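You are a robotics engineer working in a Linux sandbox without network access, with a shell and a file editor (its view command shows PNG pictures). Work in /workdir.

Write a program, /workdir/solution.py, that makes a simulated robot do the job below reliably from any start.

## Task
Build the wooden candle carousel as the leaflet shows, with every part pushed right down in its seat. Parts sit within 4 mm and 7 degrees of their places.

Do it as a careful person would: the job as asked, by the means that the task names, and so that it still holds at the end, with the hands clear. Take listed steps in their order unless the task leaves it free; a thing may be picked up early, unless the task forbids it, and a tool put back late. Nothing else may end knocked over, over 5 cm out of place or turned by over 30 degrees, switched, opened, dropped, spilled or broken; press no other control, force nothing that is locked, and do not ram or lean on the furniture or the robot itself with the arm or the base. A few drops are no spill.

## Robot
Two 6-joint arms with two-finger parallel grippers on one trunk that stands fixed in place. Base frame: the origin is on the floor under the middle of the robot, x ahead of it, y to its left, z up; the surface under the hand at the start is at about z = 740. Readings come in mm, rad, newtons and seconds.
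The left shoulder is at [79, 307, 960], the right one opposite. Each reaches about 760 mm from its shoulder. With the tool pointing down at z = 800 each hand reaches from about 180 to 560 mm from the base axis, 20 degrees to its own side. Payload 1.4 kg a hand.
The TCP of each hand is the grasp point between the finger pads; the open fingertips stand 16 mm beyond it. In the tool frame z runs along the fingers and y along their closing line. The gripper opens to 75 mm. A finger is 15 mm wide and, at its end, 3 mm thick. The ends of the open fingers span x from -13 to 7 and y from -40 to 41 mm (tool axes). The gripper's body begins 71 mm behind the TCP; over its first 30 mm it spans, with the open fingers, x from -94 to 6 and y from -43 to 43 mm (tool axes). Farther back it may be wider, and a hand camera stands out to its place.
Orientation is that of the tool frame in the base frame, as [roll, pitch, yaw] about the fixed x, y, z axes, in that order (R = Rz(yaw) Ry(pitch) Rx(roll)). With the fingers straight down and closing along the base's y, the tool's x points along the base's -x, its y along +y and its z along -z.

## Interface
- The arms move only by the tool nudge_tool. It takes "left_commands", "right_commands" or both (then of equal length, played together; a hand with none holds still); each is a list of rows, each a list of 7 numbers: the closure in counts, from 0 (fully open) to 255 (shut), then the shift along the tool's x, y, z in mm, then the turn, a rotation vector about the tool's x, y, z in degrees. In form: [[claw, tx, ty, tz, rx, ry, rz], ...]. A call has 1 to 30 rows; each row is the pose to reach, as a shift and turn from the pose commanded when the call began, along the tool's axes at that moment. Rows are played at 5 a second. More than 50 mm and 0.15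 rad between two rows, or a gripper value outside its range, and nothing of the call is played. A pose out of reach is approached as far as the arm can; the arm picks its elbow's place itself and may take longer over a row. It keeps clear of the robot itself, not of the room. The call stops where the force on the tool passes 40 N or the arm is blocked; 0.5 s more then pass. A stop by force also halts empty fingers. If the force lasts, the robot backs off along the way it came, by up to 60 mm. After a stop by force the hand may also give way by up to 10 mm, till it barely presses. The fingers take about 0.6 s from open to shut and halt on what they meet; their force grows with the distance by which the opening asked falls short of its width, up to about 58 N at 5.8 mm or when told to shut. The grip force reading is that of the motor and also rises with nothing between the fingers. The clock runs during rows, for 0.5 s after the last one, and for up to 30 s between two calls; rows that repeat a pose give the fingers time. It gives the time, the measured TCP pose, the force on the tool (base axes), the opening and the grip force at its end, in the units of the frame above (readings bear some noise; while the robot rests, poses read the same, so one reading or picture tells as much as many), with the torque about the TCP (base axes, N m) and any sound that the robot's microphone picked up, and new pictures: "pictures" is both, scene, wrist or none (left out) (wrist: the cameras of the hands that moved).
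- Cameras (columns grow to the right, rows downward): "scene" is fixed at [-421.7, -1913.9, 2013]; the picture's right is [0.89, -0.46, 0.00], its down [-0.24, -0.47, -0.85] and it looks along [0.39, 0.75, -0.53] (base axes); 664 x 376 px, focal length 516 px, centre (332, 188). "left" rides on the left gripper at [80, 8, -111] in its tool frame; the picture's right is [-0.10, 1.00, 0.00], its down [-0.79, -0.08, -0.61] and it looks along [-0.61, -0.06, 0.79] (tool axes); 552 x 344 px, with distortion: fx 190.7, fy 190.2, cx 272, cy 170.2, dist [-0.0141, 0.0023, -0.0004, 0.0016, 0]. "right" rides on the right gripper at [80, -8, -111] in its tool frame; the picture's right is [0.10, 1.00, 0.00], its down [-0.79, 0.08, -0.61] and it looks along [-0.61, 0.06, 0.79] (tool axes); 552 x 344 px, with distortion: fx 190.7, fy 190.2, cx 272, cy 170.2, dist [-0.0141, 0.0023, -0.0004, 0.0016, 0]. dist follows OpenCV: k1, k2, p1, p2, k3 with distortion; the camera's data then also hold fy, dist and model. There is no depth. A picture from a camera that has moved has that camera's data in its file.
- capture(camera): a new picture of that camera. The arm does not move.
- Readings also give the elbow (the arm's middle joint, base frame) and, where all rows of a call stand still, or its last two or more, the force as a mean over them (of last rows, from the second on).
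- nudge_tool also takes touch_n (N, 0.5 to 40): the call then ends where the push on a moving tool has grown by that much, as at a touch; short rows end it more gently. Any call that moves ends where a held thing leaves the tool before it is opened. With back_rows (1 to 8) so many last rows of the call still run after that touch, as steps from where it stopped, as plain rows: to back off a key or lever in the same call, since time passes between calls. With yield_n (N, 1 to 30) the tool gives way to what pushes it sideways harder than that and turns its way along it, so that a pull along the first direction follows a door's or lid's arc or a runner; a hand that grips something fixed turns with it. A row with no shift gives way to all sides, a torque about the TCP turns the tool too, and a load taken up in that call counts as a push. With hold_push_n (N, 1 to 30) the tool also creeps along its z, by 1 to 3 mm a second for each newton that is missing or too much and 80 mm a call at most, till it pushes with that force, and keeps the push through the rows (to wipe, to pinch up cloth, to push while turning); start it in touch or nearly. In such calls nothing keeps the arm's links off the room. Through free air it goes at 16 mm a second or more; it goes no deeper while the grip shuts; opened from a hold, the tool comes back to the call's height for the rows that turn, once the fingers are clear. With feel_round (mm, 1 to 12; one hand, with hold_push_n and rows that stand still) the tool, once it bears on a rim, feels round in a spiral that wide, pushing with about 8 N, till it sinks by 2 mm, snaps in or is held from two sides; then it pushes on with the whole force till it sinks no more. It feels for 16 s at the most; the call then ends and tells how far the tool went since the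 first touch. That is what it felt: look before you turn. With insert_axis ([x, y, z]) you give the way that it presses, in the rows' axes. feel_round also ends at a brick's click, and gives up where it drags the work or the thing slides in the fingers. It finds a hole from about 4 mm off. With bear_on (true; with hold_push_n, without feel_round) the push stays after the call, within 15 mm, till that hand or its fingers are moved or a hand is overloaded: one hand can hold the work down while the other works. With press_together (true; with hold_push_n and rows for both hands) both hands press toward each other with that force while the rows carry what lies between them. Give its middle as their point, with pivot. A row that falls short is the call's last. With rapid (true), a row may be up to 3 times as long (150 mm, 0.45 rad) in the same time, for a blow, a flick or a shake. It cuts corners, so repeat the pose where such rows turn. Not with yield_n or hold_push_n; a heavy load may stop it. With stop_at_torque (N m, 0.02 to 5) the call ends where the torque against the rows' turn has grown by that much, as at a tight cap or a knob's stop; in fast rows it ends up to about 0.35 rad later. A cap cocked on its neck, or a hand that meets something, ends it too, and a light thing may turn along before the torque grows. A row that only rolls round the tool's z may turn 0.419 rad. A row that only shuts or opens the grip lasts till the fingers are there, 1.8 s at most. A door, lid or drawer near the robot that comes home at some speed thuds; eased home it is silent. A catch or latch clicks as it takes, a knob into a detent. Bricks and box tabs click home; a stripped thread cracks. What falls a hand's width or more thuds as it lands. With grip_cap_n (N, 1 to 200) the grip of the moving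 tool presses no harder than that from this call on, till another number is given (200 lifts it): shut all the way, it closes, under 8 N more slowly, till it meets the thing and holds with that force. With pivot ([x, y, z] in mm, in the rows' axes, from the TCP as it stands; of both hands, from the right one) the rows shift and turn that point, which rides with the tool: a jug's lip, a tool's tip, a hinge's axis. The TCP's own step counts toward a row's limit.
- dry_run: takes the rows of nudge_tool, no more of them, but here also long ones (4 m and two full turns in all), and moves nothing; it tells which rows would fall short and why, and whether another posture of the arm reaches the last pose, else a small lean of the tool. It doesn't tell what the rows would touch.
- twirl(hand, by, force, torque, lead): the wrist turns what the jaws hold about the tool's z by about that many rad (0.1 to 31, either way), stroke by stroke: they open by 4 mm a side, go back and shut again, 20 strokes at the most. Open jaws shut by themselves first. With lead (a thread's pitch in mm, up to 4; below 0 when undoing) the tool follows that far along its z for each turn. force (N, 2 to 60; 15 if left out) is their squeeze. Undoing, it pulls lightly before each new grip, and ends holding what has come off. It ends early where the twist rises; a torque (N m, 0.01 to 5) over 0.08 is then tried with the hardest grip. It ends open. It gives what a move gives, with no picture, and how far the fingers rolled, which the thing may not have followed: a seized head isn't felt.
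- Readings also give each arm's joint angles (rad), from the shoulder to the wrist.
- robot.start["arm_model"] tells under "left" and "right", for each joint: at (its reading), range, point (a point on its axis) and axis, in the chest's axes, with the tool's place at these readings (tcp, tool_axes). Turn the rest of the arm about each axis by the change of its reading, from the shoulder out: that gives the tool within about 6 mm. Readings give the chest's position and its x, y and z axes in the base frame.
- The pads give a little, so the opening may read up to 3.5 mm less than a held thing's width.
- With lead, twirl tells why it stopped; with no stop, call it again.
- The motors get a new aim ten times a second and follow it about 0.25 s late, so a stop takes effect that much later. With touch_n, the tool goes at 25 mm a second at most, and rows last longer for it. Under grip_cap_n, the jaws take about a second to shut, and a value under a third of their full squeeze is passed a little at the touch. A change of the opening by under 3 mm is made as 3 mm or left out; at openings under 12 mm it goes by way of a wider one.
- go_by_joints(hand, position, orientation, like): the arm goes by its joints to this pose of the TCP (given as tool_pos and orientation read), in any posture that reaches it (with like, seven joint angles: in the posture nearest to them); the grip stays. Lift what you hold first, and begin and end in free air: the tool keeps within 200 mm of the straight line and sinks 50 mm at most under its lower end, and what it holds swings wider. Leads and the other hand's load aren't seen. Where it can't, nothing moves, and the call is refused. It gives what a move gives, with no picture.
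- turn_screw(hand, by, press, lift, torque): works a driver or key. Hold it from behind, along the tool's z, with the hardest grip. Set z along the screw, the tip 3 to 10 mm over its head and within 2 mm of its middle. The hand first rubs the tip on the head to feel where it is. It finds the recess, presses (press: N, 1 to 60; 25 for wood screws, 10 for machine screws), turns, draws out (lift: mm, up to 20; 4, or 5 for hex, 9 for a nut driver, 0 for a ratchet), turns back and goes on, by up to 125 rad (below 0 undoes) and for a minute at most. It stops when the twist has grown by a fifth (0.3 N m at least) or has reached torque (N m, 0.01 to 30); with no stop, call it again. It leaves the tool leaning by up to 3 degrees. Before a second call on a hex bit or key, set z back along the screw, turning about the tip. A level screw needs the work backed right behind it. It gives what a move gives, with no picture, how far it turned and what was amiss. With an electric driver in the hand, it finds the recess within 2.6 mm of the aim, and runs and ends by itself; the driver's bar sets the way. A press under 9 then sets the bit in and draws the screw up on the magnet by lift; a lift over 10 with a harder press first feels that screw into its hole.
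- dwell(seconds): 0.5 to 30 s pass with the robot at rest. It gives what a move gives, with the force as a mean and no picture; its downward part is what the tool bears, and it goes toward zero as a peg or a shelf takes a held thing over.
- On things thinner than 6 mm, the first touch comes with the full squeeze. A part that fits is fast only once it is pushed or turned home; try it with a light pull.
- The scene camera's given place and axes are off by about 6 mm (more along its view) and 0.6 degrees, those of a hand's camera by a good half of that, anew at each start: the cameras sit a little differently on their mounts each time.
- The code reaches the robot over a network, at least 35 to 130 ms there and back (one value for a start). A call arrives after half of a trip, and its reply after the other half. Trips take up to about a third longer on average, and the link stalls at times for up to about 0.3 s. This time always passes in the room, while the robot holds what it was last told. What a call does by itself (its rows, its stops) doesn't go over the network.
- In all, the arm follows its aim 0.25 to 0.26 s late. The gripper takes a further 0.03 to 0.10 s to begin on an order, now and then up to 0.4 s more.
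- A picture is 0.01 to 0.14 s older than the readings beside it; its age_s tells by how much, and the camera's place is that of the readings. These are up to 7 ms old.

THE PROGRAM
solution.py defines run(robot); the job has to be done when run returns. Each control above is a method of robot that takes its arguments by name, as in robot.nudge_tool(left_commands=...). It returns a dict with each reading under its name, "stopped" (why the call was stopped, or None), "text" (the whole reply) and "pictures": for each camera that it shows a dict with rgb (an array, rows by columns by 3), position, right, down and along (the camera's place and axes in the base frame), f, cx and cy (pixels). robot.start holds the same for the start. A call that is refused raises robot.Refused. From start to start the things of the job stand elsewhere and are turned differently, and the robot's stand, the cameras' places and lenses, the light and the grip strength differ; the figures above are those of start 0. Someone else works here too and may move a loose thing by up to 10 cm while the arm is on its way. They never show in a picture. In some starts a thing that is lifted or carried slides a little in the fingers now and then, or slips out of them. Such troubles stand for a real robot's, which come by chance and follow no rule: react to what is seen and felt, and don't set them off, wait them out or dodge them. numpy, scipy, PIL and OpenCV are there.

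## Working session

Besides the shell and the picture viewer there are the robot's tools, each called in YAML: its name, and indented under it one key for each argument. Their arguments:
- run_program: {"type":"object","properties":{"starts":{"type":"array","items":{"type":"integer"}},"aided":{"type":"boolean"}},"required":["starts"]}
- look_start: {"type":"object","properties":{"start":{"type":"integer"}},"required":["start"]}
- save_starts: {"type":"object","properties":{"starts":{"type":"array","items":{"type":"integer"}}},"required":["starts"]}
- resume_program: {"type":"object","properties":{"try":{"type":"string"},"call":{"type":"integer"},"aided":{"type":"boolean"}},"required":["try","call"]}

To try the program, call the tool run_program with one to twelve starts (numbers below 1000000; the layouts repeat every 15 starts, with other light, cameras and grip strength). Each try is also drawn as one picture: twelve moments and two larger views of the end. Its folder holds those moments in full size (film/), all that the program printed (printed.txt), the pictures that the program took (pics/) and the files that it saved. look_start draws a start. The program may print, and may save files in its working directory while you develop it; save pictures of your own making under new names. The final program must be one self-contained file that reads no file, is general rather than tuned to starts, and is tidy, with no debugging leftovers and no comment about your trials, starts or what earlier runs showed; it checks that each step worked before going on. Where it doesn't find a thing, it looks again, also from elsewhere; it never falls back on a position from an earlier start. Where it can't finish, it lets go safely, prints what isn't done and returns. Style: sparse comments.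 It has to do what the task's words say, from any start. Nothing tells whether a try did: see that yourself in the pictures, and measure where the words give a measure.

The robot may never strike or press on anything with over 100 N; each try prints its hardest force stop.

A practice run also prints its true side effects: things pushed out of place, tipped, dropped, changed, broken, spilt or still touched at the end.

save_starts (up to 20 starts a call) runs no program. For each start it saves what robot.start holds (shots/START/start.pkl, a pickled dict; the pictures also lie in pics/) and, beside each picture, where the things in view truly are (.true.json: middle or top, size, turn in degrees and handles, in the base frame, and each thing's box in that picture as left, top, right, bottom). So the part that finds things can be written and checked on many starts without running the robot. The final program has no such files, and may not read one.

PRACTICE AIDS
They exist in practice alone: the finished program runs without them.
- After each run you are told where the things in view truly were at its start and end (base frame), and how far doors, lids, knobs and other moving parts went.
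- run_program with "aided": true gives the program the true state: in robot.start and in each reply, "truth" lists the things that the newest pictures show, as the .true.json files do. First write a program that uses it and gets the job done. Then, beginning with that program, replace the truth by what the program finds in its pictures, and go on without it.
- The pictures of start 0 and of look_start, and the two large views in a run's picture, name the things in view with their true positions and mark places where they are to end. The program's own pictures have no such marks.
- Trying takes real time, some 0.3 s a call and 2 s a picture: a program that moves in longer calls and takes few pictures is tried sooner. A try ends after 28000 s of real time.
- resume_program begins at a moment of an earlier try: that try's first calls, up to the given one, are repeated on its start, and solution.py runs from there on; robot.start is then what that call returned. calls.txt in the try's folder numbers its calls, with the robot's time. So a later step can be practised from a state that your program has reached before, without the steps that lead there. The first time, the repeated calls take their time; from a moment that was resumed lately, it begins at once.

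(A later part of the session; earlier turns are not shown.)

```bash
cd /workdir; cat src/20_view.py src/30_calib.py src/35_fit.py
```

```text
# ---------------------------------------------------------------- pictures

def ramp(x, low, high):
    return np.clip((x - low) / (high - low), 0, 1)


def sample(image, uv, how=cv2.INTER_LINEAR):
    shape = uv.shape[:-1]
    flat = uv.reshape(-1, 2).astype(np.float32)
    grid = np.resize(flat, (len(flat) // 512 + 1, 512, 2))
    out = cv2.remap(image, grid, None, how, borderMode=cv2.BORDER_REPLICATE)
    return out.reshape((-1,) + image.shape[2:])[:len(flat)].reshape(shape + image.shape[2:])


class View:
    """A hand camera's picture with the arm's state."""

    def __init__(self, picture, chain, q, play, opening):
        self.chain, self.q, self.play, self.opening = chain, q, play, opening
        self.rgb = np.asarray(picture["rgb"])
        self.lens = np.array([picture["f"], picture.get("fy", picture["f"]), picture["cx"], picture["cy"]])
        self.dist = np.array(picture.get("dist", np.zeros(5)), float)
        self.maps = {}
        self.rest = chain.error[REST].copy()
        self.update()

    def update(self):
        e = self.chain.error.copy()
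        e[REST] = self.rest
        self.hand = self.chain.hand(self.q, self.play, e)
        self.camera = self.hand @ self.chain.mount()
        self.eye = self.camera[:3, 3]
        self.focal, self.centre = self.lens[:2] * (1 + e[LENS][0]), self.lens[2:] + e[LENS][1:]

    def jacobian(self):
        """The camera's shift, turn and lens by the arm's errors."""
        return np.r_[self.chain.error_jacobian(self.q, self.play, True), np.eye(ERRORS)[LENS]]

    def project(self, P):
        X = (P - self.eye) @ self.camera[:3, :3]
        z = np.maximum(X[..., 2], 1e-3)
        x, y = np.clip(X[..., 0] / z, -9, 9), np.clip(X[..., 1] / z, -9, 9)
        k1, k2, p1, p2 = self.dist[:4]
        r2 = np.minimum(x * x + y * y, 6)
        g = 1 + r2 * (k1 + r2 * k2)
        return np.stack([x * g + 2 * p1 * x * y + p2 * (r2 + 2 * x * x),
                         y * g + 2 * p2 * x * y + p1 * (r2 + 2 * y * y)], -1) * self.focal + self.centre

    def rays(self, uv):
        flat = ((np.asarray(uv, float) - self.centre) / self.focal).reshape(-1, 1, 2)
        xy = cv2.undistortPoints(flat, np.eye(3), self.dist).reshape(-1, 2)
        return unit(np.c_[xy, np.ones(len(xy))]) @ self.camera[:3, :3].T

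    def on_plane(self, uv, z):
        d = self.rays(uv)
        return self.eye + d * ((z - self.eye[2]) / np.minimum(d[:, 2], -0.02))[:, None]

    def inside(self, uv, margin=2):
        size = np.array(self.rgb.shape[1::-1]) - 1
        return ((uv > margin) & (uv < size - margin)).all(-1)

    def slopes(self, P, normal):
        """How the picture of P moves along normal with P, and with the camera's shift, turn and lens."""
        uv = self.project(P)
        g = np.stack([((self.project(P + 0.01 * e) - uv) * normal).sum(-1) / 0.01 for e in np.eye(3)], -1)
        return g, np.c_[-g, np.cross(g, P - self.eye), ((uv - self.centre) * normal).sum(-1), normal]

    def hand_bodies(self):
        return hand_bodies(self.hand, self.opening)[:3]

    def clear_of_hand(self):
        uv = np.stack(np.meshgrid(np.arange(0, self.rgb.shape[1], 4), np.arange(0, self.rgb.shape[0], 4)), -1)
        hidden = hides(self.hand_bodies(), self.eye, self.eye + 300 * self.rays(uv.reshape(-1, 2)), 3)
        mask = cv2.resize((~hidden).reshape(uv.shape[:2]).astype(np.uint8), self.rgb.shape[1::-1])
        return cv2.erode(mask, np.ones((11, 11)))

    def colours(self):
        """How much each pixel looks like wood, red, green, white and bare table."""
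        image = cv2.GaussianBlur(self.rgb.astype(np.float32), (0, 0), 0.7)
        uv = np.stack(np.meshgrid(np.arange(4, image.shape[1], 8), np.arange(4, image.shape[0], 8)), -1)
        ground, seen = self.on_plane(uv.reshape(-1, 2), TABLE), sample(image, uv)
        plain = (abs(ground[:, 0] - 430) < 330) & ~hides(self.hand_bodies(), self.eye, ground, 3)
        tint = np.ptp(seen, axis=2) / (seen.mean(2) + 10) + ~plain.reshape(uv.shape[:2])
        plain = tint <= np.clip(np.quantile(tint[tint < 1], 0.6) if (tint < 1).any() else 0, 0.1, 0.2)
        table = np.clip(np.median(seen[plain], 0), 30, 170) if plain.any() else np.full(3, 90)
        level = shine = seen.mean(2) / table.mean()
        for limit in (9, 1.35, 1.2, 1.15, 1.15):
            weight = (plain & (level < limit * shine)).astype(np.float32)
            shine = ((cv2.GaussianBlur(level * weight, (0, 0), 5) + 0.01) / (cv2.GaussianBlur(weight, (0, 0), 5) + 0.01))
        r, g, b = np.moveaxis((image + 6) / (table + 6), -1, 0)
        light = (r + g + b) / 3
        red = ramp((r - 2 * g + b) / light, 0.25, 0.6) * ramp((r - g) / light, 0.25, 0.5)
        green = ramp((g - np.maximum(r, b)) / light, 0.06, 0.2)
        bright = ramp(light / cv2.resize(np.clip(shine, 0.9, 1.9), light.shape[::-1]), 1.35, 1.7)
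        bright = np.maximum(bright, ramp(image.min(2), 215, 245))
        warm = ramp((r - b) / light, 0.1, 0.26)
        wood = np.maximum(warm * (1 - red) * (1 - green) * ramp((g - b) / light, -0.02, 0.06), bright * 0.8)
        white = bright * (1 - ramp((r - b) / light, 0.2, 0.4))
        bare = (1 - ramp(np.maximum(abs(r - b), abs(g - (r + b) / 2)) / light, 0.08, 0.22)) * (1 - bright)
        return (np.dstack([wood, red, green, white, bare]) * 255).astype(np.uint8)

    def edge_map(self, blur):
        """Strength and doubled direction of the edges, as two numbers a pixel."""
        if blur not in self.maps:
            self.maps[blur] = cv2.GaussianBlur(self.edges(), (0, 0), blur) * np.hypot(1, 0.7 * blur)
        return self.maps[blur]

    def edges(self):
        image = cv2.GaussianBlur(self.rgb.astype(np.float32), (0, 0), 0.6)
        gx, gy = (cv2.Scharr(image, -1, *d) / 32 for d in ((1, 0), (0, 1)))
        xx, yy, xy = (gx * gx).sum(2), (gy * gy).sum(2), (gx * gy).sum(2)
        return np.dstack([xx - yy, 2 * xy]) / (xx + yy + (0.1 * image.mean(2) + 6) ** 2)[..., None]

# ---------------------------------------------------------------- calibration

def features(view):
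    """SIFT features of the picture and of its view from above: pixels, descriptors, is it bare table."""
    grey = np.log(view.rgb.mean(2, dtype=np.float32) + 8)
    free = view.clear_of_hand()
    smooth = cv2.GaussianBlur(view.rgb.astype(np.float32), (0, 0), 1.5)
    tint = (smooth.max(2) - smooth.min(2)) / (smooth.max(2) + 10)
    bare = cv2.erode((tint < 0.2).astype(np.uint8), np.ones((15, 15)))
    ground = np.stack(np.meshgrid(np.arange(120, 900, 1.3), np.arange(-480, 480, 1.3) + view.eye[1], TABLE), -1)[:, :, 0]
    upright = np.stack(np.meshgrid(np.arange(0, grey.shape[1] - 1, 0.6), np.arange(0, grey.shape[0] - 1, 0.6)), -1)
    found = []
    for grid in (upright, view.project(ground)):
        grid = grid.astype(np.float32)
        image = sample(grey, grid)
        detail = cv2.GaussianBlur(image, (0, 0), 1.0) - cv2.GaussianBlur(image, (0, 0), 10)
        detail /= np.sqrt(cv2.GaussianBlur(detail ** 2, (0, 0), 10) + 0.02 ** 2)
        mask = sample(free, grid) * view.inside(grid, 5)
        keys, marks = cv2.SIFT_create(1500, contrastThreshold=0.03).detectAndCompute(
            np.clip(128 + 50 * detail, 0, 255).astype(np.uint8), mask.astype(np.uint8))
        if len(keys) < 5:
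            found.append(None)
            continue
        uv = sample(grid, np.array([k.pt for k in keys]) - 0.25).astype(float)
        found.append((uv, np.sqrt(marks / marks.sum(1, keepdims=True)), sample(bare, uv) > 0))
    return found


def matches(views):
    found = [features(v) for v in views]
    pairs = []
    for i, j in itertools.combinations(range(len(views)), 2):
        rows = []
        for a, b in zip(found[i], found[j]):
            if a and b:
                alike = a[1] @ b[1].T
                best, each = alike.argmax(1), np.arange(len(alike))
                mutual, first = alike.argmax(0)[best] == each, 1 - alike[each, best]
                alike[each, best] = 0
                k = np.nonzero(mutual & (first < 0.6 * (1 - alike.max(1))))[0]
                rows.append(np.c_[a[0][k], b[0][best[k]], a[2][k] & b[2][best[k]]])
        if rows and sum(map(len, rows)) >= 12:
            pairs.append((i, j, np.concatenate(rows)))
    return pairs


def pair_terms(a, b, rows, scale):
    """Robust normal equations that two views' common points give for the two cameras."""
    da, db, gap = a.rays(rows[:, :2]), b.rays(rows[:, 2:4]), b.eye - a.eye
    c = (da * db).sum(1)
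    sa = np.clip((da @ gap - c * (db @ gap)) / np.maximum(1 - c * c, 1e-4), 100, 1200)
    sb = np.clip((c * (da @ gap) - db @ gap) / np.maximum(1 - c * c, 1e-4), 100, 1200)
    P = (a.eye + da * sa[:, None] + b.eye + db * sb[:, None]) / 2
    by_point, by_camera, r = np.zeros((len(P), 4, 3)), np.zeros((len(P), 4, 18)), np.zeros((len(P), 4))
    for k, v in enumerate((a, b)):
        r[:, 2 * k:2 * k + 2] = v.project(P) - rows[:, 2 * k:2 * k + 2]
        for m in range(2):
            by_point[:, 2 * k + m], by_camera[:, 2 * k + m, 9 * k:9 * k + 9] = v.slopes(P, np.eye(2)[[m] * len(P)])
    U, S, Vt = np.linalg.svd(by_point)
    across = U[:, :, 3]
    upward = np.einsum("nik,nk->ni", U[:, :, :3], Vt[:, :, 2] / np.maximum(S, 1e-4))
    spread = norm(upward)
    miss = (across * r).sum(1)
    high = (P[:, 2] - TABLE - (upward * r).sum(1)) / spread
    weight = (1 + (miss / scale) ** 2) ** -2 * (sa > 100) * (sb > 100)
    flat = weight * (1 + (high / scale) ** 2) ** -2 * rows[:, 4] * (P[:, 0] < 680) * (abs(P[:, 2] - TABLE) < 40 * scale)
    J = np.r_[np.einsum("ni,nij->nj", across, by_camera), -np.einsum("ni,nij->nj", upward / spread[:, None], by_camera)]
    w = np.r_[weight, flat] / 0.6 ** 2
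    return J.T @ (J * w[:, None]), J.T @ (w * np.r_[miss, high]), weight.sum(), flat.sum()


def calibrate(chains, views):
    """Fits both arms' errors to the points that the views have in common. Gives their covariance."""
    pairs = matches(views)
    n = 2 * ERRORS + 6 * len(views)
    prior = np.r_[ERROR_SPREAD, ERROR_SPREAD, np.tile(ERROR_SPREAD[REST], len(views))] ** -2.0
    for scale in (40, 25, 16, 10, 6, 4, 3, 2, 1.5, 1.2, 1.2, 1.2):
        H, g, M = np.zeros((9 * len(views),) * 2), np.zeros(9 * len(views)), np.zeros((9 * len(views), n))
        agreed = np.zeros((len(views), 2))
        for i, j, rows in pairs:
            k = np.r_[9 * i:9 * i + 9, 9 * j:9 * j + 9]
            Hk, gk, *counts = pair_terms(views[i], views[j], rows, scale)
            H[np.ix_(k, k)] += Hk
            g[k] += gk
            agreed[[i, j]] += counts
        for i, v in enumerate(views):
            J, first = v.jacobian(), SIDES.index(v.chain.side) * ERRORS
            M[9 * i:9 * i + 9, first:first + REST.start] = J[:, :REST.start]
            M[9 * i:9 * i + 9, 2 * ERRORS + 6 * i:2 * ERRORS + 6 * i + 6] = J[:, REST]
        now = np.concatenate([c.error - ERROR_MEAN for c in chains] + [v.rest for v in views])
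        unit_scale = prior ** -0.5
        covariance = np.linalg.inv((M * unit_scale).T @ H @ (M * unit_scale) + np.eye(n)) * np.outer(unit_scale, unit_scale)
        step = -covariance @ (M.T @ g + prior * now)
        for chain, d in zip(chains, step[:2 * ERRORS].reshape(2, -1)):
            chain.error += d
        for v, d in zip(views, step[2 * ERRORS:].reshape(-1, 6)):
            v.rest += d
            v.update()
    return covariance[:2 * ERRORS, :2 * ERRORS], agreed



# ---------------------------------------------------------------- fitting shapes to pictures

STEPS = np.arange(-5, 5.1, 0.5)
PICTURE_SPREAD = np.array([0.15, 0.15, 0.3])  # px: shift and swelling of one thing in one picture


class Outline:
    """The edges of a placed shape that a view shows, with the picture's edges near them."""

    def __init__(self, view, shape, T, others, spacing=2.5):
        eye = apply(inv(T), view.eye)
        rows = shape.outline(eye)
        P = apply(T, rows[:, :3])
        uv = view.project(P)
        along, out = (view.project(P + 0.1 * rows[:, k:k + 3] @ T[:3, :3].T) - uv for k in (3, 6))
        normal = unit(along[:, ::-1] * [1, -1])
        normal *= np.where((normal * out).sum(1) < 0, -1, 1)[:, None]
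        k = np.nonzero(view.inside(uv, 5))[0]
        k = k[~shape.hides(eye, rows[k, :3])]
        k = k[np.unique(np.floor(np.c_[uv[k] / spacing, normal[k] * 1.4 + 0.5]) @ [1, 1e3, 1e6, 1e7], return_index=True)[1]]
        k = k[~hides(others, view.eye, P[k], 0.7) & ~hides(view.hand_bodies(), view.eye, P[k], 1.2)]
        self.view, self.P, self.uv, self.normal = view, P[k], uv[k], normal[k]
        self.colour, self.kind = rows[k, 9].astype(int), rows[k, 10].astype(int)

    def measure(self):
        """Finds, along each normal, where the picture's edges lie and how well they suit."""
        grid = self.uv[:, None] + STEPS[:, None] * self.normal[:, None]
        along = 0.7 * self.normal[:, None, ::-1] * [1, -1]
        image = self.view.rgb.astype(np.float32)
        profile = sum(sample(image, grid + s * along, cv2.INTER_CUBIC) for s in (-1, 0, 1)) / 3
        change = profile[:, 2:] - profile[:, :-2]
        steep = norm(change)
        before, here, after = steep[:, :-2], steep[:, 1:-1], steep[:, 2:]
        self.places = STEPS[2:-2] + 0.25 * (after - before) / np.maximum(2 * here - before - after, 1e-6)
        self.merit = ((here > before) & (here >= after)) * here ** 2 / (here ** 2 + (0.08 * profile[:, 2:-2].mean(2) + 5) ** 2)
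        inner = sample(self.view.colours, grid[:, 2:-2] - 1.5 * self.normal[:, None]) / 255
        own = np.take_along_axis(inner, self.colour[:, None, None], 2)[..., 0]
        darker = change[:, 1:-1].sum(2) < 0
        kind = self.kind[:, None]
        self.merit *= (0.25 + 0.75 * own) * np.where(kind == 1, darker, np.where(kind == 2, 0.5, 1))

    def nearest(self, shift, scale):
        weight = self.merit * (1 + ((self.places - shift[:, None]) / scale) ** 2) ** -2
        best, each = weight.argmax(1), np.arange(len(weight))
        return self.places[each, best], weight[each, best]


def align(shapes, expected, guesses, views, others, spread, rounds=2):
    """Fits the shapes' places and the cameras to the edges, from the guesses on.

    spread is the covariance of the shapes' twists (6 each) and the cameras' (9 each). Gives the
    places, the normal equations of these unknowns and, for each shape and view, how many edge
    points were looked for and how many found.
    """
    n, places = len(spread), list(guesses)
    change = np.zeros(n)
    for turn_ in range(rounds):
        terms = []
        for (i, shape), (j, view) in itertools.product(enumerate(shapes), enumerate(views)):
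            around = others + [body for k, body in enumerate(zip(shapes, places)) if k != i]
            o = Outline(view, shape, places[i], around)
            if len(o.P) < 6:
                continue
            o.measure()
            g, by_camera = view.slopes(o.P, o.normal)
            J = np.c_[g, np.cross(o.P - places[i][:3, 3], g), by_camera, o.normal, o.kind != 2]
            change[6 * i:6 * i + 6] = offset(places[i], expected[i])
            columns = np.r_[6 * i + np.arange(6), 6 * len(shapes) + 9 * j + np.arange(9)]
            terms.append((i, j, o, J, columns, J[:, :6] @ change[6 * i:6 * i + 6], np.zeros(3)))
        for scale in (3, 2.2, 1.6, 1.2, 1, 0.9)[3 * bool(turn_):]:
            H, g, seen = np.zeros((n, n)), np.zeros(n), np.zeros((len(shapes), len(views), 2))
            for i, j, o, J, columns, made, blur in terms:
                place, weight = o.nearest(J @ np.r_[change[columns], blur] - made, scale)
                seen[i, j] = (o.kind < 2).sum(), weight[o.kind < 2].sum()
                weight = weight / 0.5 ** 2
                Hk, gk = J.T @ (J * weight[:, None]), J.T @ (weight * (place + made))
                loose = np.linalg.inv(Hk[15:, 15:] + np.diag(PICTURE_SPREAD ** -2))
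                blur[:] = loose @ (gk[15:] - Hk[15:, :15] @ change[columns])
                H[np.ix_(columns, columns)] += Hk[:15, :15] - Hk[:15, 15:] @ loose @ Hk[15:, :15]
                g[columns] += gk[:15] - Hk[:15, 15:] @ loose @ gk[15:]
            change = spread @ np.linalg.solve(np.eye(n) + H @ spread, g)
        places = [moved(T, change[6 * i:6 * i + 6]) for i, T in enumerate(expected)]
    return places, H, g, seen


def likeness(outlines, T, trials, blur):
    """How well the pictures suit each of the trial places, for outlines that were drawn at T."""
    total, count = np.zeros(len(trials)), 1e-3
    for o in outlines:
        uv = o.view.project(apply(trials @ inv(T), o.P))
        nx, ny = o.normal.T
        edge = sample(o.view.edge_map(blur), uv)
        edge = np.maximum(edge[..., 0] * (nx * nx - ny * ny) + edge[..., 1] * 2 * nx * ny, 0)
        inner = sample(o.view.colours, uv - 1.3 * o.normal) / 255
        own = np.take_along_axis(inner, o.colour[None, :, None], 2)[..., 0]
        total += ((edge * (0.4 + 0.6 * own) + 0.25 * (own - inner[..., 4])) * (o.kind < 2)).sum(1)
        count += (o.kind < 2).sum()
    return total / count
```

```bash
cd /workdir; for f in dev/ld.py dev/lib1.py dev/fake.py dev/truths.py dev/closeups.py dev/dims.py dev/rect.py dev/r0.py dev/mont.py dev/plot.py solution.py; do echo "### $f"; cat $f; done
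```

```text
### dev/ld.py
import sys,pickle,glob,time,os
for f in sorted(glob.glob('/workdir/src/*.py')): exec(compile(open(f).read(),f,'exec'))
np.set_printoptions(suppress=True,linewidth=200,precision=1)
def oldviews(run,C=None):
    st,L=pickle.load(open(f'/workdir/runs/{run}/log.pkl','rb'))
    C=C or {s:Chain(st,s) for s in SIDES}; W=[]
    for side,p,R,r,*tag in L:
        for cam,pic in r['pictures'].items():
            if cam=='scene': continue
            c=C[cam]; q=c.motor_angles(r); play=np.tanh((q-c.ik(pose(p,R))[0])/0.002) if cam==side else 0*q
            v=View(pic,c,q,play,r[cam+'_grip_width']); v.tag=tag[0] if tag else ''; v.truth=r.get('truth'); W.append(v)
    return st,C,W
def showerr(C):
    for s,c in C.items():
        e=c.error; print(s,'zero',e[ZERO]*1e3,'sag',e[SAG]*1e3,'play',e[PLAY]*1e3,'load',e[LOAD]*1e3,'\n   stand',e[STAND]*[1,1,1,1e3,1e3,1e3],'link',e[LINK]*1e3,'mount',e[MOUNT]*[1,1,1,1e3,1e3,1e3],'lens',e[LENS]*[1e3,1,1])
### dev/lib1.py
exec(open('/workdir/dev/ld.py').read())
LOG=[]
class Mover:
    def __init__(s,robot,side,err=None):
        s.r,s.side=robot,side; s.c=Chain(robot.start,side)
        if err: s.c.error=pickle.load(open(err,'rb'))[side]
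        s.q=s.c.motor_angles(robot.start); s.qc=s.q.copy(); s.claw=0; s.last=robot.start
    def play(s,Q,claws=None,pic='none',tag='',**k):
        Q=np.array(Q); claws=np.full(len(Q),s.claw) if claws is None else np.array(claws)
        for i in range(0,len(Q),30):
            T=inv(s.c.fk(s.qc))@s.c.fk(Q[i:i+30])
            rows=np.c_[claws[i:i+30],T[:,:3,3],rotvec(T[:,:3,:3])/DEG].tolist()
            r=s.r.nudge_tool(**{s.side+'_commands':rows},pictures=pic if i+30>=len(Q) else 'none',**k)
            s.qc=Q[i:i+30][-1]; s.claw=claws[i:i+30][-1]; s.read(r)
            if r['stopped']: print(s.side,tag,'STOP',r['stopped']); break
        return r
    def read(s,r): s.last=r; s.q=s.c.motor_angles(r)
    def goq(s,q,hold=1,step=35,**k):
        Q=np.linspace(s.qc,q,41); T=s.c.fk(Q); d=offset(T[1:],T[:-1])
        n=int(40*max(norm(d[:,:3]).max()/step,norm(d[:,3:]).max()/0.12))+1
        return s.play(list(np.linspace(s.qc,q,n+1)[1:])+[q]*hold,**k)
    def go(s,T,**k):
        q,room=s.c.solve(T,2)
        if room<0.03: print('unreachable',T[:3,3],room); return None
        return s.goq(q,**k)
    def line(s,T,step=20,hold=1,**k):
        A=s.c.hand(s.qc); d=offset(T,A); n=int(max(norm(d[:3])/step,norm(d[3:])/0.1))+1
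        Q,room=s.c.solve(moved(A,np.linspace(0,1,n+1)[1:,None]*d),2)
        if room.min()<0.01: print('unreachable',T[:3,3],room.min()); return None
        return s.play(list(Q)+[Q[-1]]*hold,**k)
    def grip(s,claw,n=4,**k): return s.play([s.qc]*n,[claw]*n,**k)
    def sense(s): return np.tanh((s.q-s.qc)/0.002)
    def hand(s): return s.c.hand(s.q,s.sense())
def snap(M,side,tag=''):
    r=M[side].r.capture(camera=side)
    for m in M.values(): m.read(M['left'].last if M['left'].last['time']>M['right'].last['time'] else M['right'].last)
    LOG.append(dict(side=side,tag=tag,pic=r['pictures'][side],q={k:m.q for k,m in M.items()},play={k:m.sense() for k,m in M.items()},w={k:M[k].last[k+'_grip_width'] for k in M},truth=r.get('truth')))
    return r
def save(robot): pickle.dump((robot.start,LOG),open('log.pkl','wb'))
def views(run,err):
    st,L=pickle.load(open(f'/workdir/runs/{run}/log.pkl','rb')); C={s:Chain(st,s) for s in SIDES}; W=[]
    if err:
        for s in SIDES: C[s].error=pickle.load(open(err,'rb'))[s]
    for l in L:
        s=l['side']; v=View(l['pic'],C[s],l['q'][s],l['play'][s],l['w'][s]); v.log=l; W.append(v)
    return st,C,W
### dev/fake.py
# kinematic stand-in, to catch python errors in dev scripts
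import sys,pickle,numpy as np,os
from scipy.spatial.transform import Rotation as Ro
exec(open('/workdir/dev/ld.py').read())
class Fake:
    class Refused(Exception): pass
    def __init__(s,n):
        s.start=pickle.load(open(f'/workdir/shots/{n%15}/start.pkl','rb')); s.C={k:Chain(s.start,k) for k in SIDES}
        s.T={k:s.C[k].fk(s.C[k].motor_angles(s.start)) for k in SIDES}; s.t=0; s.w={k:75. for k in SIDES}
        sys.path.insert(0,'/workdir/dev'); from truths import truths; s.start['truth']=truths(n)
    def out(s):
        r=dict(s.start); r['time']=s.t; r['stopped']=None
        for k in SIDES:
            r[k+'_tool_pos']=s.T[k][:3,3]; r[k+'_orientation']=Ro.from_matrix(s.T[k][:3,:3]).as_euler('xyz'); r[k+'_joint angles']=np.insert(s.C[k].ik(s.T[k])[0],2,0); r[k+'_grip_width']=s.w[k]; r[k+'_mean force']=[0,0,0]
        return r
    def nudge_tool(s,left_commands=None,right_commands=None,**k):
        for side,rows in (('left',left_commands),('right',right_commands)):
            if rows is None: continue
            a=np.array(rows); assert len(a)<=30 and a.shape[1]==7
            d=np.diff(np.r_[np.zeros((1,6)),a[:,1:]],axis=0); assert norm(d[:,:3]).max()<50 and norm(d[:,3:]).max()*DEG<0.15,d
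            s.T[side]=s.T[side]@pose(a[-1,1:4],rotation(a[-1,4:]*DEG)); s.w[side]=75*(1-a[-1,0]/255); n=len(a)
        s.t+=0.2*n+0.6; return s.out()
    def capture(s,camera): s.t+=1; return dict(pictures=s.start['pictures'])
    def dwell(s,seconds): s.t+=seconds; return s.out()
    def go_by_joints(s,hand,position,orientation,**k): s.T[hand]=pose(position,Ro.from_euler('xyz',orientation).as_matrix()); return s.out()
import runpy
os.makedirs('/tmp/fake',exist_ok=True); os.chdir('/tmp/fake')
F=Fake(int(sys.argv[1])); runpy.run_path('/workdir/solution.py')['run'](F); print('ok, time',F.t)
### dev/truths.py
import pickle,json,glob,sys
def truths(s):
    T={}
    for f in glob.glob(f'/workdir/shots/{s%15}/pics/*.true.json'):
        d=json.load(open(f))
        if isinstance(d,dict): d=[x for v in d.values() if isinstance(v,list) for x in v if isinstance(x,dict)]
        for t in d: T[(t['name'],tuple(t['centre']))]=t
    return sorted(T.values(),key=lambda t:t['name'])
if __name__=='__main__':
    for s in sys.argv[1:]:
        print(s)
        for t in truths(int(s)): print('  ',t['name'],t['centre'],t['size'],t['yaw'],t['tilt'],t['foot_top_z'])
### dev/closeups.py
exec(open('/workdir/dev/lib1.py').read())
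sys.path.insert(0,'/workdir/dev'); from truths import truths
def cloud_of(n):
    P=[]
    T=truths(n)
    for t in T:
        c=np.array(t['centre']); s=np.array(t['size'])/2
        if t['name']=='vane': s=np.array([50,22,22])
        sol=Round([(s[0],-s[2]),(s[0],s[2])]) if s[0]==s[1] else box((-s[0],s[0]),(-s[1],s[1]),(-s[2],s[2]))
        P.append(apply(pose(c)@turn(UP,t['yaw']*DEG),Shape([sol]).surface))
        if t['name']=='spindle': P.append(apply(pose(c*[1,1,0]+[-20,0,0])@turn(UP,t['yaw']*DEG),Shape([box((-125,125),(-55,55),(740,815))]).surface))
        if t['name']=='carousel base':
            P.append(Shape([Block([(x,c[1]+y,z) for x,z in ((690,740),(790,1020),(900,740)) for y in (-240,240)])]).surface)
            P.append(Shape([box((385,480),(c[1]-420,c[1]-110),(740,770))]).surface)
    P.append(Shape([box((250,800),(270,900),(740,860))]).surface)
    return thinned(np.concatenate(P),7)
def clear(c,q,cloud,w=75):
    T=c.hand(q); pts=c.frames(q)[0]
    X=apply(inv(T),cloud[norm(cloud-apply(T,[-20,0,-90]))<230])
    d=[99]
    if len(X):
        F=X.copy(); F[:,1]=abs(F[:,1])-w/2
        d+=[FINGER.distance(F).min(),PALM.distance(X).min(),CAMERA.distance(X).min()]
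    for p in (pts[3],pts[4],(pts[3]+pts[4])/2): d+=[norm(cloud-p).min()-50,p[2]-50-740,max(p[0]-50-130,p[2]-1050)]
    for s in (-1,1): d.append(apply(T,FINGER.corners*[1,s,1]+[0,s*w/2,0])[:,2].min()-740)
    K=apply(T,np.r_[PALM.corners,CAMERA.corners]); d+=[K[:,2].min()-740,np.maximum(K[:,0]-130,K[:,2]-990).min()]
    return min(d)
def safe(c,qs,cloud,m=15):
    return all(clear(c,q,cloud)>m for a,b in zip(qs,qs[1:]) for q in np.linspace(a,b,int(abs(a-b).max()/0.06)+2))
def lifted(c,q,z):
    T=c.hand(q)
    for back in (0,30,60,100,150):
        U=T.copy(); U[2,3]=max(z,U[2,3]); U[:2,3]-=back*unit(U[:2,3]-c.points[0,:2]); r,room=c.solve(U)
        if room>0.05: return r
    return q
def travel(m,q,cloud):
    for z in (0,900,960,1020,1080):
        for qs in ([m.qc,lifted(m.c,m.qc,z),lifted(m.c,q,z),q],):
            if safe(m.c,qs,cloud):
                for x in qs[1:-1]:
                    if abs(x-m.qc).max()>0.02: m.goq(x,hold=0)
                m.goq(q,hold=2,step=25); return True
    return False
rng=np.random.default_rng(0)
def viewpoint(m,X,az,el,dist,cloud,n=30000):
    c=m.c; a=az*DEG+rng.normal(0,.15,n); e=el*DEG+rng.normal(0,.08,n); d=dist*rng.uniform(1,2.2,n)
    ray=np.c_[np.cos(a)*np.cos(e),np.sin(a)*np.cos(e),-np.sin(e)]
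    T=turn(UP,a+rng.normal(0,.35,n))@turn(EY,np.pi-rng.uniform(-.5,1.3,n))@turn(EX,rng.normal(0,.3,n))@turn(UP,rng.normal(0,.4,n))
    T[:,:3,3]=X-ray*d[:,None]-(T[:,:3,:3]@c.mount()[:3,3])
    Y=apply(inv(T@c.mount()),X); u,v=Y[:,0]/Y[:,2],Y[:,1]/Y[:,2]
    q,room=c.solve(T)
    ok=(Y[:,2]>0)&(room>0.12)&(abs(u)<.8)&(v<-.2)&(v>-.6)
    cost=d/dist+3*abs(e-el*DEG)+abs(a-az*DEG)+abs(u)*.3+abs(v+.4)
    for i in sorted(np.nonzero(ok)[0],key=lambda i:cost[i])[:900]:
        if clear(c,q[i],cloud)>17: return q[i],d[i]
    return None,0
### dev/dims.py
exec(open('/workdir/dev/rect.py').read())
from scipy.spatial import cKDTree
def slab(x,y,h,c,colour=WOOD): return Block([(sx*(x-a),sy*(y-b),z) for sx in(-1,1) for sy in(-1,1) for a,b in((0,c),(c,0),(.3*c,.3*c)) for z in (0,h)],colour)
def base(R=98,h=22,px=78,pr=6,cx=51,cy=57,cr=10.5,ci=7.6,ch=31,br=9,bi=4.5,bh=36):
    cups=[(a*cx,b*cy) for a in(-1,1) for b in (-1,1)]
    return Shape([Round([(R,0),(R,h)]),Round([(br,h),(br,bh)])]+[Round([(cr,h),(cr,ch)],at=c) for c in cups],
      [round_hole([0,0,bh],bi)]+[round_hole([a*px,0,h],pr) for a in(-1,1)]+[round_hole([*c,ch],ci) for c in cups])
def turntable(R=50,h=8,br=12,bh=27,bi=4.5,tr=33,ti=3.5):
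    return Shape([Round([(R,0),(R,h)],WHITE),Round([(br,h),(br,bh)])],[round_hole([0,0,bh],bi)]+[round_hole([tr*np.cos(a),tr*np.sin(a),h],ti,WHITE) for a in np.arange(3)*2*np.pi/3])
def hub(R=29,h=14,sr=21,sw=8,kr=9.5,k1=22,k2=26,nr=5,br=7,b1=33,tr=3.5,top=39):
    return Shape([Round([(R,0),(R,h)],RED),Round([(kr,h),(kr,k1),(nr,k2)]),Round([(nr,k2),(br,b1),(tr,top)])],[square_hole(turn(UP,k*np.pi/3)@pose([sr,0,h]),sw,RED) for k in range(6)])
def tree(pr=3,ph=8,fr=7,z0=12,r0=13,r1=8,z1=28,r2=10.5,r3=5.5,z2=44,r4=7.5,r5=.8,top=62):
    return Shape([Round([(pr,0),(pr,ph)]),Round([(fr,ph),(fr,z0)]),Round([(r0,z0),(r1,z1)],GREEN),Round([(r2,z1),(r3,z2)],GREEN),Round([(r4,z2),(r5,top)],GREEN)])
def bar(x=92,y=12,h=14,c=8,px=78,pr=5,mr=5):
    return Shape([slab(x,y,h,c)],[round_hole([0,0,h],mr)]+[round_hole([a*px,0,h],pr) for a in(-1,1)])
def board(x=148,y=31,h=22,pitch=48,sy=-13,sw=8):
    return Shape([slab(x,y,h,3)],[square_hole(pose([(k-2.5)*pitch,sy,h]),sw) for k in range(6)])
def rack(x=126,y=52,h=26,pitch=52,sy=-30,r=3.5):
    return Shape([slab(x,y,h,3)],[round_hole([k*pitch,sy,h],r) for k in (-1,0,1)])
def vane(px=3.5,p=3.5,pl=13,x0=-4,x1=38,sw=4,sh=10,b0=26,b1=82,b2=90,w0=7,w1=22,w2=14,bt=1.5,bz=5,roll=33):
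    T=pose([0,0,bz])@turn(EX,roll*DEG)
    return Shape([box((-px,px),(-p,p),(-pl,0)),box((x0,x1),(-sw,sw),(0,sh)),Block(apply(T,[(x,s*w,z) for x,w in((b0,w0),(b1,w1),(b2,w2)) for s in(-1,1) for z in(-bt,bt)]))])
def candle(r=7,z1=55,tr=2.5,z2=62):
    return Shape([Round([(r,0),(r,z1),(tr,z2)],RED)])
def spindle(r=4,c0=36,c1=40,cr=9,z1=185.5,tr=2.7):
    return Shape([Round([(r,0),(r,z1),(tr,189)]),Round([(cr,c0),(cr,c1)])])
def pillar(r=9,pr=5,z1=134,z2=149,tr=3.5,z0=16):
    return Shape([Round([(r,z0),(r,z0+12)]),Round([(r,z0+30),(r,z1-34)]),Round([(r,z1-12),(r,z1)]),Round([(pr,z1),(pr,z2),(tr,151)])])
def overlay(v,bodies,others=(),s=4,pad=14,size=400):
    O=[Outline(v,sh,T,list(others)+[b for b in bodies if b[1] is not T],1.5) for sh,T in bodies]; uv=np.concatenate([o.uv for o in O]); kind=np.concatenate([o.kind for o in O])
    if len(uv)<3: return np.zeros((10,10,3),np.uint8)
    a=np.maximum(uv.min(0)-pad,0).astype(int); b=(uv.max(0)+pad).astype(int); crop=v.rgb[a[1]:b[1],a[0]:b[0],::-1]; s=size/max(crop.shape[:2])
    im=cv2.resize(crop,None,fx=s,fy=s,interpolation=cv2.INTER_CUBIC)
    for p,k in zip(((uv-a+.5)*s-.5),kind): cv2.circle(im,tuple(np.round(p).astype(int)),1,[(255,0,0),(0,255,0),(255,0,255)][k],-1)
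    return im[::-1,::-1].copy()
rng=np.random.default_rng(0)
def seek(shape,T,views,sig,others=(),n=400,its=(4,4,2.5,2.5,1.5,1.5,.8,.8)):
    sig=np.array(sig,float); Cv=np.diag(sig**2)
    for blur in its:
        O=[o for o in (Outline(v,shape,T,list(others),5) for v in views) if len(o.P)]
        d=rng.multivariate_normal(np.zeros(6),Cv,n); d[0]=0
        s=likeness(O,T,moved(T,d),blur); k=np.argsort(-s)[:n//16]; T=moved(T,d[k[:6]].mean(0)); Cv=np.cov(d[k].T)*.8+Cv*.1
    return T,s.max()
VS=np.r_[[.5]*3,[.002]*3,0.001,.1,.1]
def fitdims(fn,places,views,free,sigT,others=(),rounds=4,d0={},vs=VS):
    import inspect
    D={k:p.default for k,p in inspect.signature(fn).parameters.items()}; D.update(d0); D0=dict(D); m=len(places); exp=list(places)
    for it in range(rounds):
        sh=fn(**D); spread=np.diag(np.r_[np.tile(sigT,m),np.tile(vs,len(views))]**2)
        places,H,g,seen=align([sh]*m,exp,places,views,list(others),spread,3); ch=spread@np.linalg.solve(np.eye(len(g))+H@spread,g)
        if it==rounds-1: break
        alt=[fn(**{**D,k:D[k]+.15}) for k in free]; n0=len(g); n=n0+len(free); HH=np.zeros((n,n)); gg=np.zeros(n)
        for (i,T),(j,v) in itertools.product(enumerate(places),enumerate(views)):
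            o=Outline(v,sh,T,list(others)+[(sh,U) for U in places if U is not T])
            if len(o.P)<6: continue
            o.measure(); gp,bc=v.slopes(o.P,o.normal); cols=np.r_[6*i+np.arange(6),6*m+9*j+np.arange(9),n0+np.arange(len(free))]
            pl,w=o.nearest(bc@ch[cols[6:15]],1.5 if it<2 else 1); Jd=[]
            for a in alt:
                rows=a.outline(apply(inv(T),v.eye)); Q=apply(T,rows[:,:3]); own=sh.outline(apply(inv(T),v.eye)); k0=cKDTree(apply(T,own[:,:3])).query(o.P)[1]
                k=cKDTree(np.c_[rows[:,:3],5*unit(rows[:,6:9])]).query(np.c_[own[k0,:3],5*unit(own[k0,6:9])])[1]; dd=Q[k]-o.P; tg=own[k0,3:6]@T[:3,:3].T
                al=(dd*tg).sum(1); out=unit(own[k0,6:9]@T[:3,:3].T); dd=dd-tg*al[:,None]-0.5*((rows[k,6:9]/norm(rows[k,6:9])[:,None])@T[:3,:3].T-out)*0
                bend=((rows[k,3:6]@T[:3,:3].T-tg))*al[:,None]/2; dd=dd-bend
                Jd.append(np.where(norm(dd)<.4,(dd*gp).sum(1)/.15,0))
            J=np.c_[gp,np.cross(o.P-T[:3,3],gp),bc,np.array(Jd).T,o.kind!=2]; made=J[:,:6]@offset(T,exp[i]); w=w/.25
            Hk=J.T@(J*w[:,None]); gk=J.T@(w*(pl+made)); l=1/(Hk[-1,-1]+1/.12**2)
            HH[np.ix_(cols,cols)]+=Hk[:-1,:-1]-np.outer(Hk[:-1,-1],Hk[:-1,-1])*l; gg[cols]+=gk[:-1]-Hk[:-1,-1]*l*gk[-1]
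        HH+=np.diag(np.r_[1/np.maximum(np.diag(spread),1e-12),np.ones(len(free))/1.5**2]); st=np.linalg.solve(HH,gg); sd=np.sqrt(np.diag(np.linalg.inv(HH)))[n0:]
        for k,x in zip(free,st[n0:]): D[k]+=x
    print(fn.__name__,' '.join(f'{k}={D[k]:.2f}({s:.2f})' for k,s in zip(free,sd)),'score',(seen[...,1].sum(1)/seen[...,0].sum(1)).round(2).tolist())
    return sh,places,D
### dev/rect.py
exec(open('/workdir/dev/lib1.py').read())
def rect(v,O,ex,ey,w,h,sc=6,step=10,gain=1):
    us=np.arange(-w,w,1/sc); vs=np.arange(h[1],h[0],-1/sc)
    P=np.array(O)+us[None,:,None]*ex+vs[:,None,None]*ey
    im=cv2.remap(v.rgb,v.project(P).astype(np.float32),None,cv2.INTER_CUBIC)[...,::-1]
    im=np.clip(im*gain,0,255).astype(np.uint8).copy(); o=im.copy()
    for u in range(-int(w//step)*step,int(w)+1,step):
        x=int((u+w)*sc); cv2.line(o,(x,0),(x,9999),(255,0,0),1); cv2.putText(im,str(u),(x+2,12),0,.4,(255,255,0),1)
    for z in range(int(np.ceil(h[0]/step))*step,int(h[1])+1,step):
        y=int((h[1]-z)*sc); cv2.line(o,(0,y),(9999,y),(255,0,0),1); cv2.putText(im,str(z),(2,y-2),0,.4,(255,255,0),1)
    return cv2.addWeighted(im,.65,o,.35,0)
def side(v,xy,w,h,**k):
    d=unit(np.r_[np.array(xy)-v.eye[:2],0]); print('eye',v.eye-[*xy,740])
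    return rect(v,[*xy,740],np.cross(d,UP),UP,w,h,**k)
def top(v,xyz,w,h=None,yaw=-90,**k):
    R=turn(UP,yaw*DEG)[:3,:3]; return rect(v,xyz,R[:,0],R[:,1],w,(-(h or w),h or w),**k)
def sheet(rows,f='/workdir/v/a.png'):
    R=[]
    for r in rows:
        H=max(i.shape[0] for i in r); R.append(np.hstack([np.pad(i,((0,H-i.shape[0]+4),(0,4),(0,0))) for i in r]))
    Wd=max(r.shape[1] for r in R); cv2.imwrite(f,np.vstack([np.pad(r,((0,0),(0,Wd-r.shape[1]),(0,0))) for r in R]))
### dev/r0.py
exec(open('/workdir/dev/dims.py').read())
st,C,W=views('008_start7','/workdir/runs/008_start7/err.pkl'); W+=oldviews('004_start7',C)[2][::3]
for v,r in zip(W,pickle.load(open('/workdir/runs/008_start7/rest.pkl','rb'))): v.rest=r; v.update()
def near(X,d,n=14):
    V=[v for v in W if norm(v.eye-X)<d and v.inside(v.project(np.array(X,float)),10) and not hides(v.hand_bodies(),v.eye,np.array([X],float),0)[0]]
    return sorted(V,key=lambda v:norm(v.eye-X))[:n]
def at(x,y,yaw=0,z=740): return pose([x+7,y+7,z])@turn(UP,yaw*DEG)
FLAT=[3,3,.5,.003,.003,.1]
### dev/mont.py
import sys, cv2, numpy as np
# usage: mont.py out scale cols rot files...
out,sc,cols,rot=sys.argv[1],float(sys.argv[2]),int(sys.argv[3]),int(sys.argv[4])
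ims=[]
for f in sys.argv[5:]:
    im=cv2.imread(f)
    if rot and 'scene' not in f: im=im[::-1,::-1]
    im=cv2.resize(im,(int(552*sc),int(344*sc)),interpolation=cv2.INTER_CUBIC if sc>=1 else cv2.INTER_AREA).copy()
    cv2.putText(im,f.split('/')[-1][:-4],(5,18),0,.6,(0,0,255),2)
    ims.append(im)
while len(ims)%cols: ims.append(ims[0]*0)
cv2.imwrite(out,np.vstack([np.hstack(ims[i:i+cols]) for i in range(0,len(ims),cols)]))
### dev/plot.py
import cv2,numpy as np
def plot(series,xr,yr,title='',w=520,h=330,line=False,grid=(None,None)):
    im=np.full((h,w,3),255,np.uint8); X=lambda x:int((x-xr[0])/(xr[1]-xr[0])*(w-1)); Y=lambda y:int((yr[1]-y)/(yr[1]-yr[0])*(h-1))
    for r,f,g,ax in ((xr,X,grid[0],0),(yr,Y,grid[1],1)):
        g=g or 10**np.floor(np.log10((r[1]-r[0])/2.5))
        for t in np.arange(np.ceil(r[0]/g)*g,r[1],g):
            c=(120,)*3 if abs(t)<1e-9 else (220,)*3
            cv2.line(im,*(((f(t),0),(f(t),h)) if ax==0 else ((0,f(t)),(w,f(t)))),c,1); cv2.putText(im,f'{t:g}',(f(t)+2,h-3) if ax==0 else (2,f(t)-2),0,.35,(0,0,0),1)
    for (x,y),c in zip(series,[(255,0,0),(0,150,0),(0,0,255),(0,0,0),(200,0,200),(200,200,0)]*9):
        P=[(X(a),Y(b)) for a,b in zip(x,y)]
        for p in P: cv2.circle(im,p,2,c,-1)
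        if line and P: cv2.polylines(im,[np.array(P)],False,c,1)
    cv2.putText(im,title,(40,16),0,.5,(0,0,0),1); return im
### solution.py
exec(open('/workdir/dev/lib1.py').read())
def run(robot):
    m=Mover(robot,'right'); out=[]
    m.go(pose([520,-200,1000])@aimed(0.2,0.8)); q0=m.qc.copy(); d=np.array([1,1,-1,1,1,1.])
    def log(tag): out.append((tag,m.q.copy(),m.qc.copy(),m.last))
    for k in range(6):
        m.play([q0-0.05*d]*2+list(np.linspace(q0-0.05*d,q0,4))+[q0]); log('same')
    for k in range(14):
        q=q0+k*0.001*d; m.play([q0-0.05*d]*2+list(np.linspace(q0-0.05*d,q,4))+[q]); log('vary')
    for k in range(14):
        q=q0+k*0.001*d; m.play([q0-0.05*d]*2+list(np.linspace(q0-0.05*d,q,14))+[q]*3); log('slow')
    for k in range(30):
        m.play([m.qc+0.001*d]); log('ramp')
    for k in range(14):
        q=q0+k*0.001*d; b=np.array([4,16,10,13,5,7])*1e-3
        m.play([q+b*1.6*(1-i/20)*(-1)**(i//2) for i in range(14)]+[q]); log('dither')
    pickle.dump(out,open('out.pkl','wb'))
```

View /workdir/start0/pics/000_scene.png

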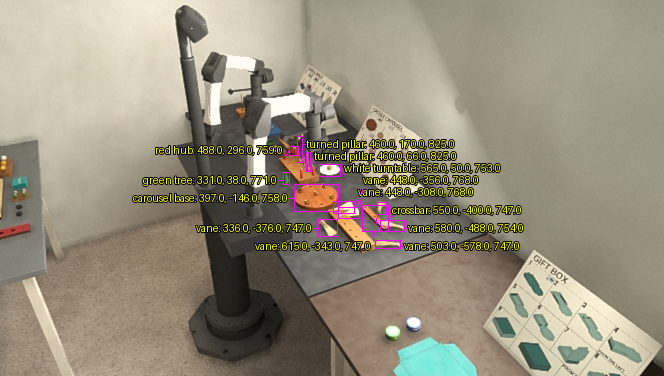

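```bash
cd /workdir; ls shots shots/0 shots/0/pics runs/008_start7 runs/011_start7 | head -80; python3 dev/truths.py 7
```

```text
runs/008_start7:
calls.txt
err.pkl
film
film.png
log.pkl
pics
printed.txt
rest.pkl
solution.py

runs/011_start7:
calls.txt
film
film.png
out.pkl
pics
printed.txt
solution.py

shots:
0
1
10
11
12
13
14
2
3
4
5
6
7
8
9

shots/0:
pics
start.pkl

shots/0/pics:
000_left.json
000_left.png
000_left.true.json
000_right.json
000_right.png
000_right.true.json
000_scene.json
000_scene.png
000_scene.true.json
7
   carousel base [430.0, -208.0, 758.0] [196.0, 196.0, 36.0] -89.0 0 [740.0, 776.0]
   crossbar [635.0, -221.0, 747.0] [184.0, 24.0, 14.0] -100.0 0 [740.0, 754.0]
   green tree [354.0, 194.0, 771.0] [26.0, 26.0, 62.0] 179.0 0 [740.0, 803.0]
   green tree [578.0, -67.0, 771.0] [26.0, 26.0, 62.0] -8.0 0 [740.0, 803.0]
   green tree [327.0, 109.0, 771.0] [26.0, 26.0, 62.0] -100.0 0 [740.0, 803.0]
   red hub [539.0, 188.0, 759.0] [58.0, 58.0, 39.0] 141.0 0 [740.0, 779.0]
   spindle [458.0, 68.0, 839.0] [18.0, 18.0, 189.0] -90.0 1 [744.0, 933.0]
   turned pillar [460.0, 120.0, 825.0] [18.0, 18.0, 151.0] -90.0 0 [750.0, 901.0]
   turned pillar [460.0, 16.0, 825.0] [18.0, 18.0, 151.0] -90.0 0 [750.0, 901.0]
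   vane [335.0, -369.0, 747.0] [94.0, 36.0, 33.0] 8.0 32 [714.0, 780.0]
   vane [504.0, -386.0, 747.0] [94.0, 36.0, 33.0] -141.0 32 [714.0, 780.0]
   vane [321.0, -527.0, 747.0] [94.0, 36.0, 33.0] 138.0 32 [714.0, 780.0]
   vane [599.0, -469.0, 747.0] [94.0, 36.0, 33.0] 59.0 32 [714.0, 780.0]
   vane [507.0, -656.0, 751.0] [94.0, 36.0, 33.0] -16.0 86 [726.0, 777.0]
   vane [497.0, -554.0, 751.0] [94.0, 36.0, 33.0] -81.0 86 [726.0, 777.0]
   white turntable [654.0, 151.0, 753.0] [100.0, 100.0, 27.0] 98.0 0 [740.0, 767.0]
```

```bash
cd /workdir; ls runs/008_start7/pics | head -50; ls runs/002_start1/pics runs/003_start7/pics | head -60; ls pics; cat runs/008_start7/solution.py; cat runs/004_start7/solution.py
```

```text
000_left.json
000_left.png
000_right.json
000_right.png
000_scene.json
000_scene.png
005_right.json
005_right.png
010_right.json
010_right.png
015_right.json
015_right.png
020_right.json
020_right.png
026_right.json
026_right.png
031_right.json
031_right.png
037_right.json
037_right.png
043_right.json
043_right.png
048_right.json
048_right.png
053_right.json
053_right.png
058_right.json
058_right.png
063_right.json
063_right.png
068_right.json
068_right.png
073_right.json
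073_right.png
077_right.json
077_right.png
082_right.json
082_right.png
087_right.json
087_right.png
092_right.json
092_right.png
097_right.json
097_right.png
102_right.json
102_right.png
107_right.json
107_right.png
110_right.json
110_right.png
runs/002_start1/pics:
000_left.json
000_left.png
000_right.json
000_right.png
000_scene.json
000_scene.png

runs/003_start7/pics:
000_left.json
000_left.png
000_right.json
000_right.png
000_scene.json
000_scene.png
001_right.json
001_right.png
003_right.json
003_right.png
005_right.json
005_right.png
008_right.json
008_right.png
010_right.json
010_right.png
013_right.json
013_right.png
015_right.json
015_right.png
017_right.json
017_right.png
018_right.json
018_right.png
020_right.json
020_right.png
072_right.json
072_right.png
074_right.json
074_right.png
075_right.json
075_right.png
076_right.json
076_right.png
077_right.json
077_right.png
079_right.json
079_right.png
080_right.json
080_right.png
081_right.json
081_right.png
081_scene.json
081_scene.png
exec(open('/workdir/dev/closeups.py').read())
def run(robot):
    M={s:Mover(robot,s,'/workdir/runs/004_start7/err.pkl') for s in SIDES}; L,R=M['left'],M['right']
    cloud=cloud_of(7)
    L.go(pose([300,480,1020])@aimed(0.7,0.3))
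    def shots(m,todo):
        for name,X,vs in todo:
            for az,el,d in vs:
                q,dd=viewpoint(m,np.array(X,float),az,el,d,cloud)
                if q is None or not travel(m,q,cloud): print('skip',name,az,el,q is None,clear(m.c,m.qc,cloud)); continue
                snap(M,m.side,name)
        save(robot)
    shots(R,[('base',(430,-208,760),[(0,75,190),(10,30,150),(60,45,150),(-40,40,150)]),
             ('vane',(335,-369,747),[(0,70,130),(-60,25,90),(60,25,90),(0,20,90)]),
             ('vane',(321,-527,747),[(-40,70,130),(-90,25,90),(10,20,90)]),
             ('vane',(497,-554,751),[(-20,70,130),(-10,30,100),(-70,30,100)]),
             ('board',(430,-470,760),[(-20,70,200),(-70,30,200)]),
             ('bar',(635,-221,750),[(0,55,140),(30,30,130)]),
             ('tree',(578,-67,770),[(25,15,90),(50,10,90)]),
             ('tree',(327,109,770),[(50,10,80),(70,40,80)]),
             ('rack',(460,16,870),[(40,10,90),(40,40,90)]),
             ('rack',(460,40,790),[(30,15,110),(45,30,110)]),
             ('rack',(415,-30,790),[(40,10,80)]),
             ('rack',(458,68,900),[(30,15,90)]),
             ('rack',(440,68,780),[(40,60,220)])])
    travel(R,R.c.solve(pose([300,-480,1020])@aimed(-0.8,0.3))[0],cloud)
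    cloud=cloud[(cloud[:,1]<265)|(cloud[:,2]<790)|(cloud[:,1]>480)]
    shots(L,[('hub',(539,188,760),[(-20,70,130),(-60,25,90),(-70,50,100),(-90,15,90)]),
             ('turntable',(654,151,750),[(-20,55,130),(-60,25,110),(-70,45,110)]),
             ('tree',(354,194,770),[(-30,10,80)]),
             ('rack',(440,68,780),[(-40,60,200),(-30,25,170)])])
import sys; sys.path.insert(0,'/workdir/dev')
from lib0 import *
def run(robot):
    rng=np.random.default_rng(1)
    L,R=Hand(robot,'left'),Hand(robot,'right')
    T={}
    for t in robot.start['truth']: T.setdefault(t['name'],[]).append(np.array(t['centre']))
    L.go([230,480,1020],ori(45,0)); R.go([230,-480,1020],ori(-45,0))
    for h in (R,L):
        h.go([300,300*h.sg,1030],ori(0,10))
        poses=[]
        while len(poses)<36:
            p=np.array([rng.uniform(220,600),h.sg*rng.uniform(-120,520),rng.uniform(985,1050)])
            if h is R and p[1]<-250 and p[0]>330: p[2]=rng.uniform(830,960)
            Rr=ori(h.az(p)+rng.uniform(-35,35),rng.uniform(-10,40))@np.eye(3)
            Rr=ori(h.az(p),rng.uniform(-10,40))@rv([rng.uniform(-.35,.35),0,0])@rv([0,0,rng.uniform(-1.2,1.2)])
            if h.ok(p,Rr): poses.append((p,Rr))
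        poses.sort(key=lambda a:a[0][1]*h.sg,reverse=True)
        for p,Rr in poses:
            if min(p[2],h.cp[2])<980 and (max(p[1],h.cp[1])>-250 or min(p[0],h.cp[0])<330) and h is R:
                m=(p+h.cp)/2; m[2]=1000; h.go(m,ori(h.az(m),25))
            h.go(p,Rr,'wrist',hold=2)
        h.go([300,300*h.sg,1030],ori(0,10))
        h.go([230,480*h.sg,1020],ori(45*h.sg,0))
    pickle.dump((robot.start,LOG),open('log.pkl','wb'))
```

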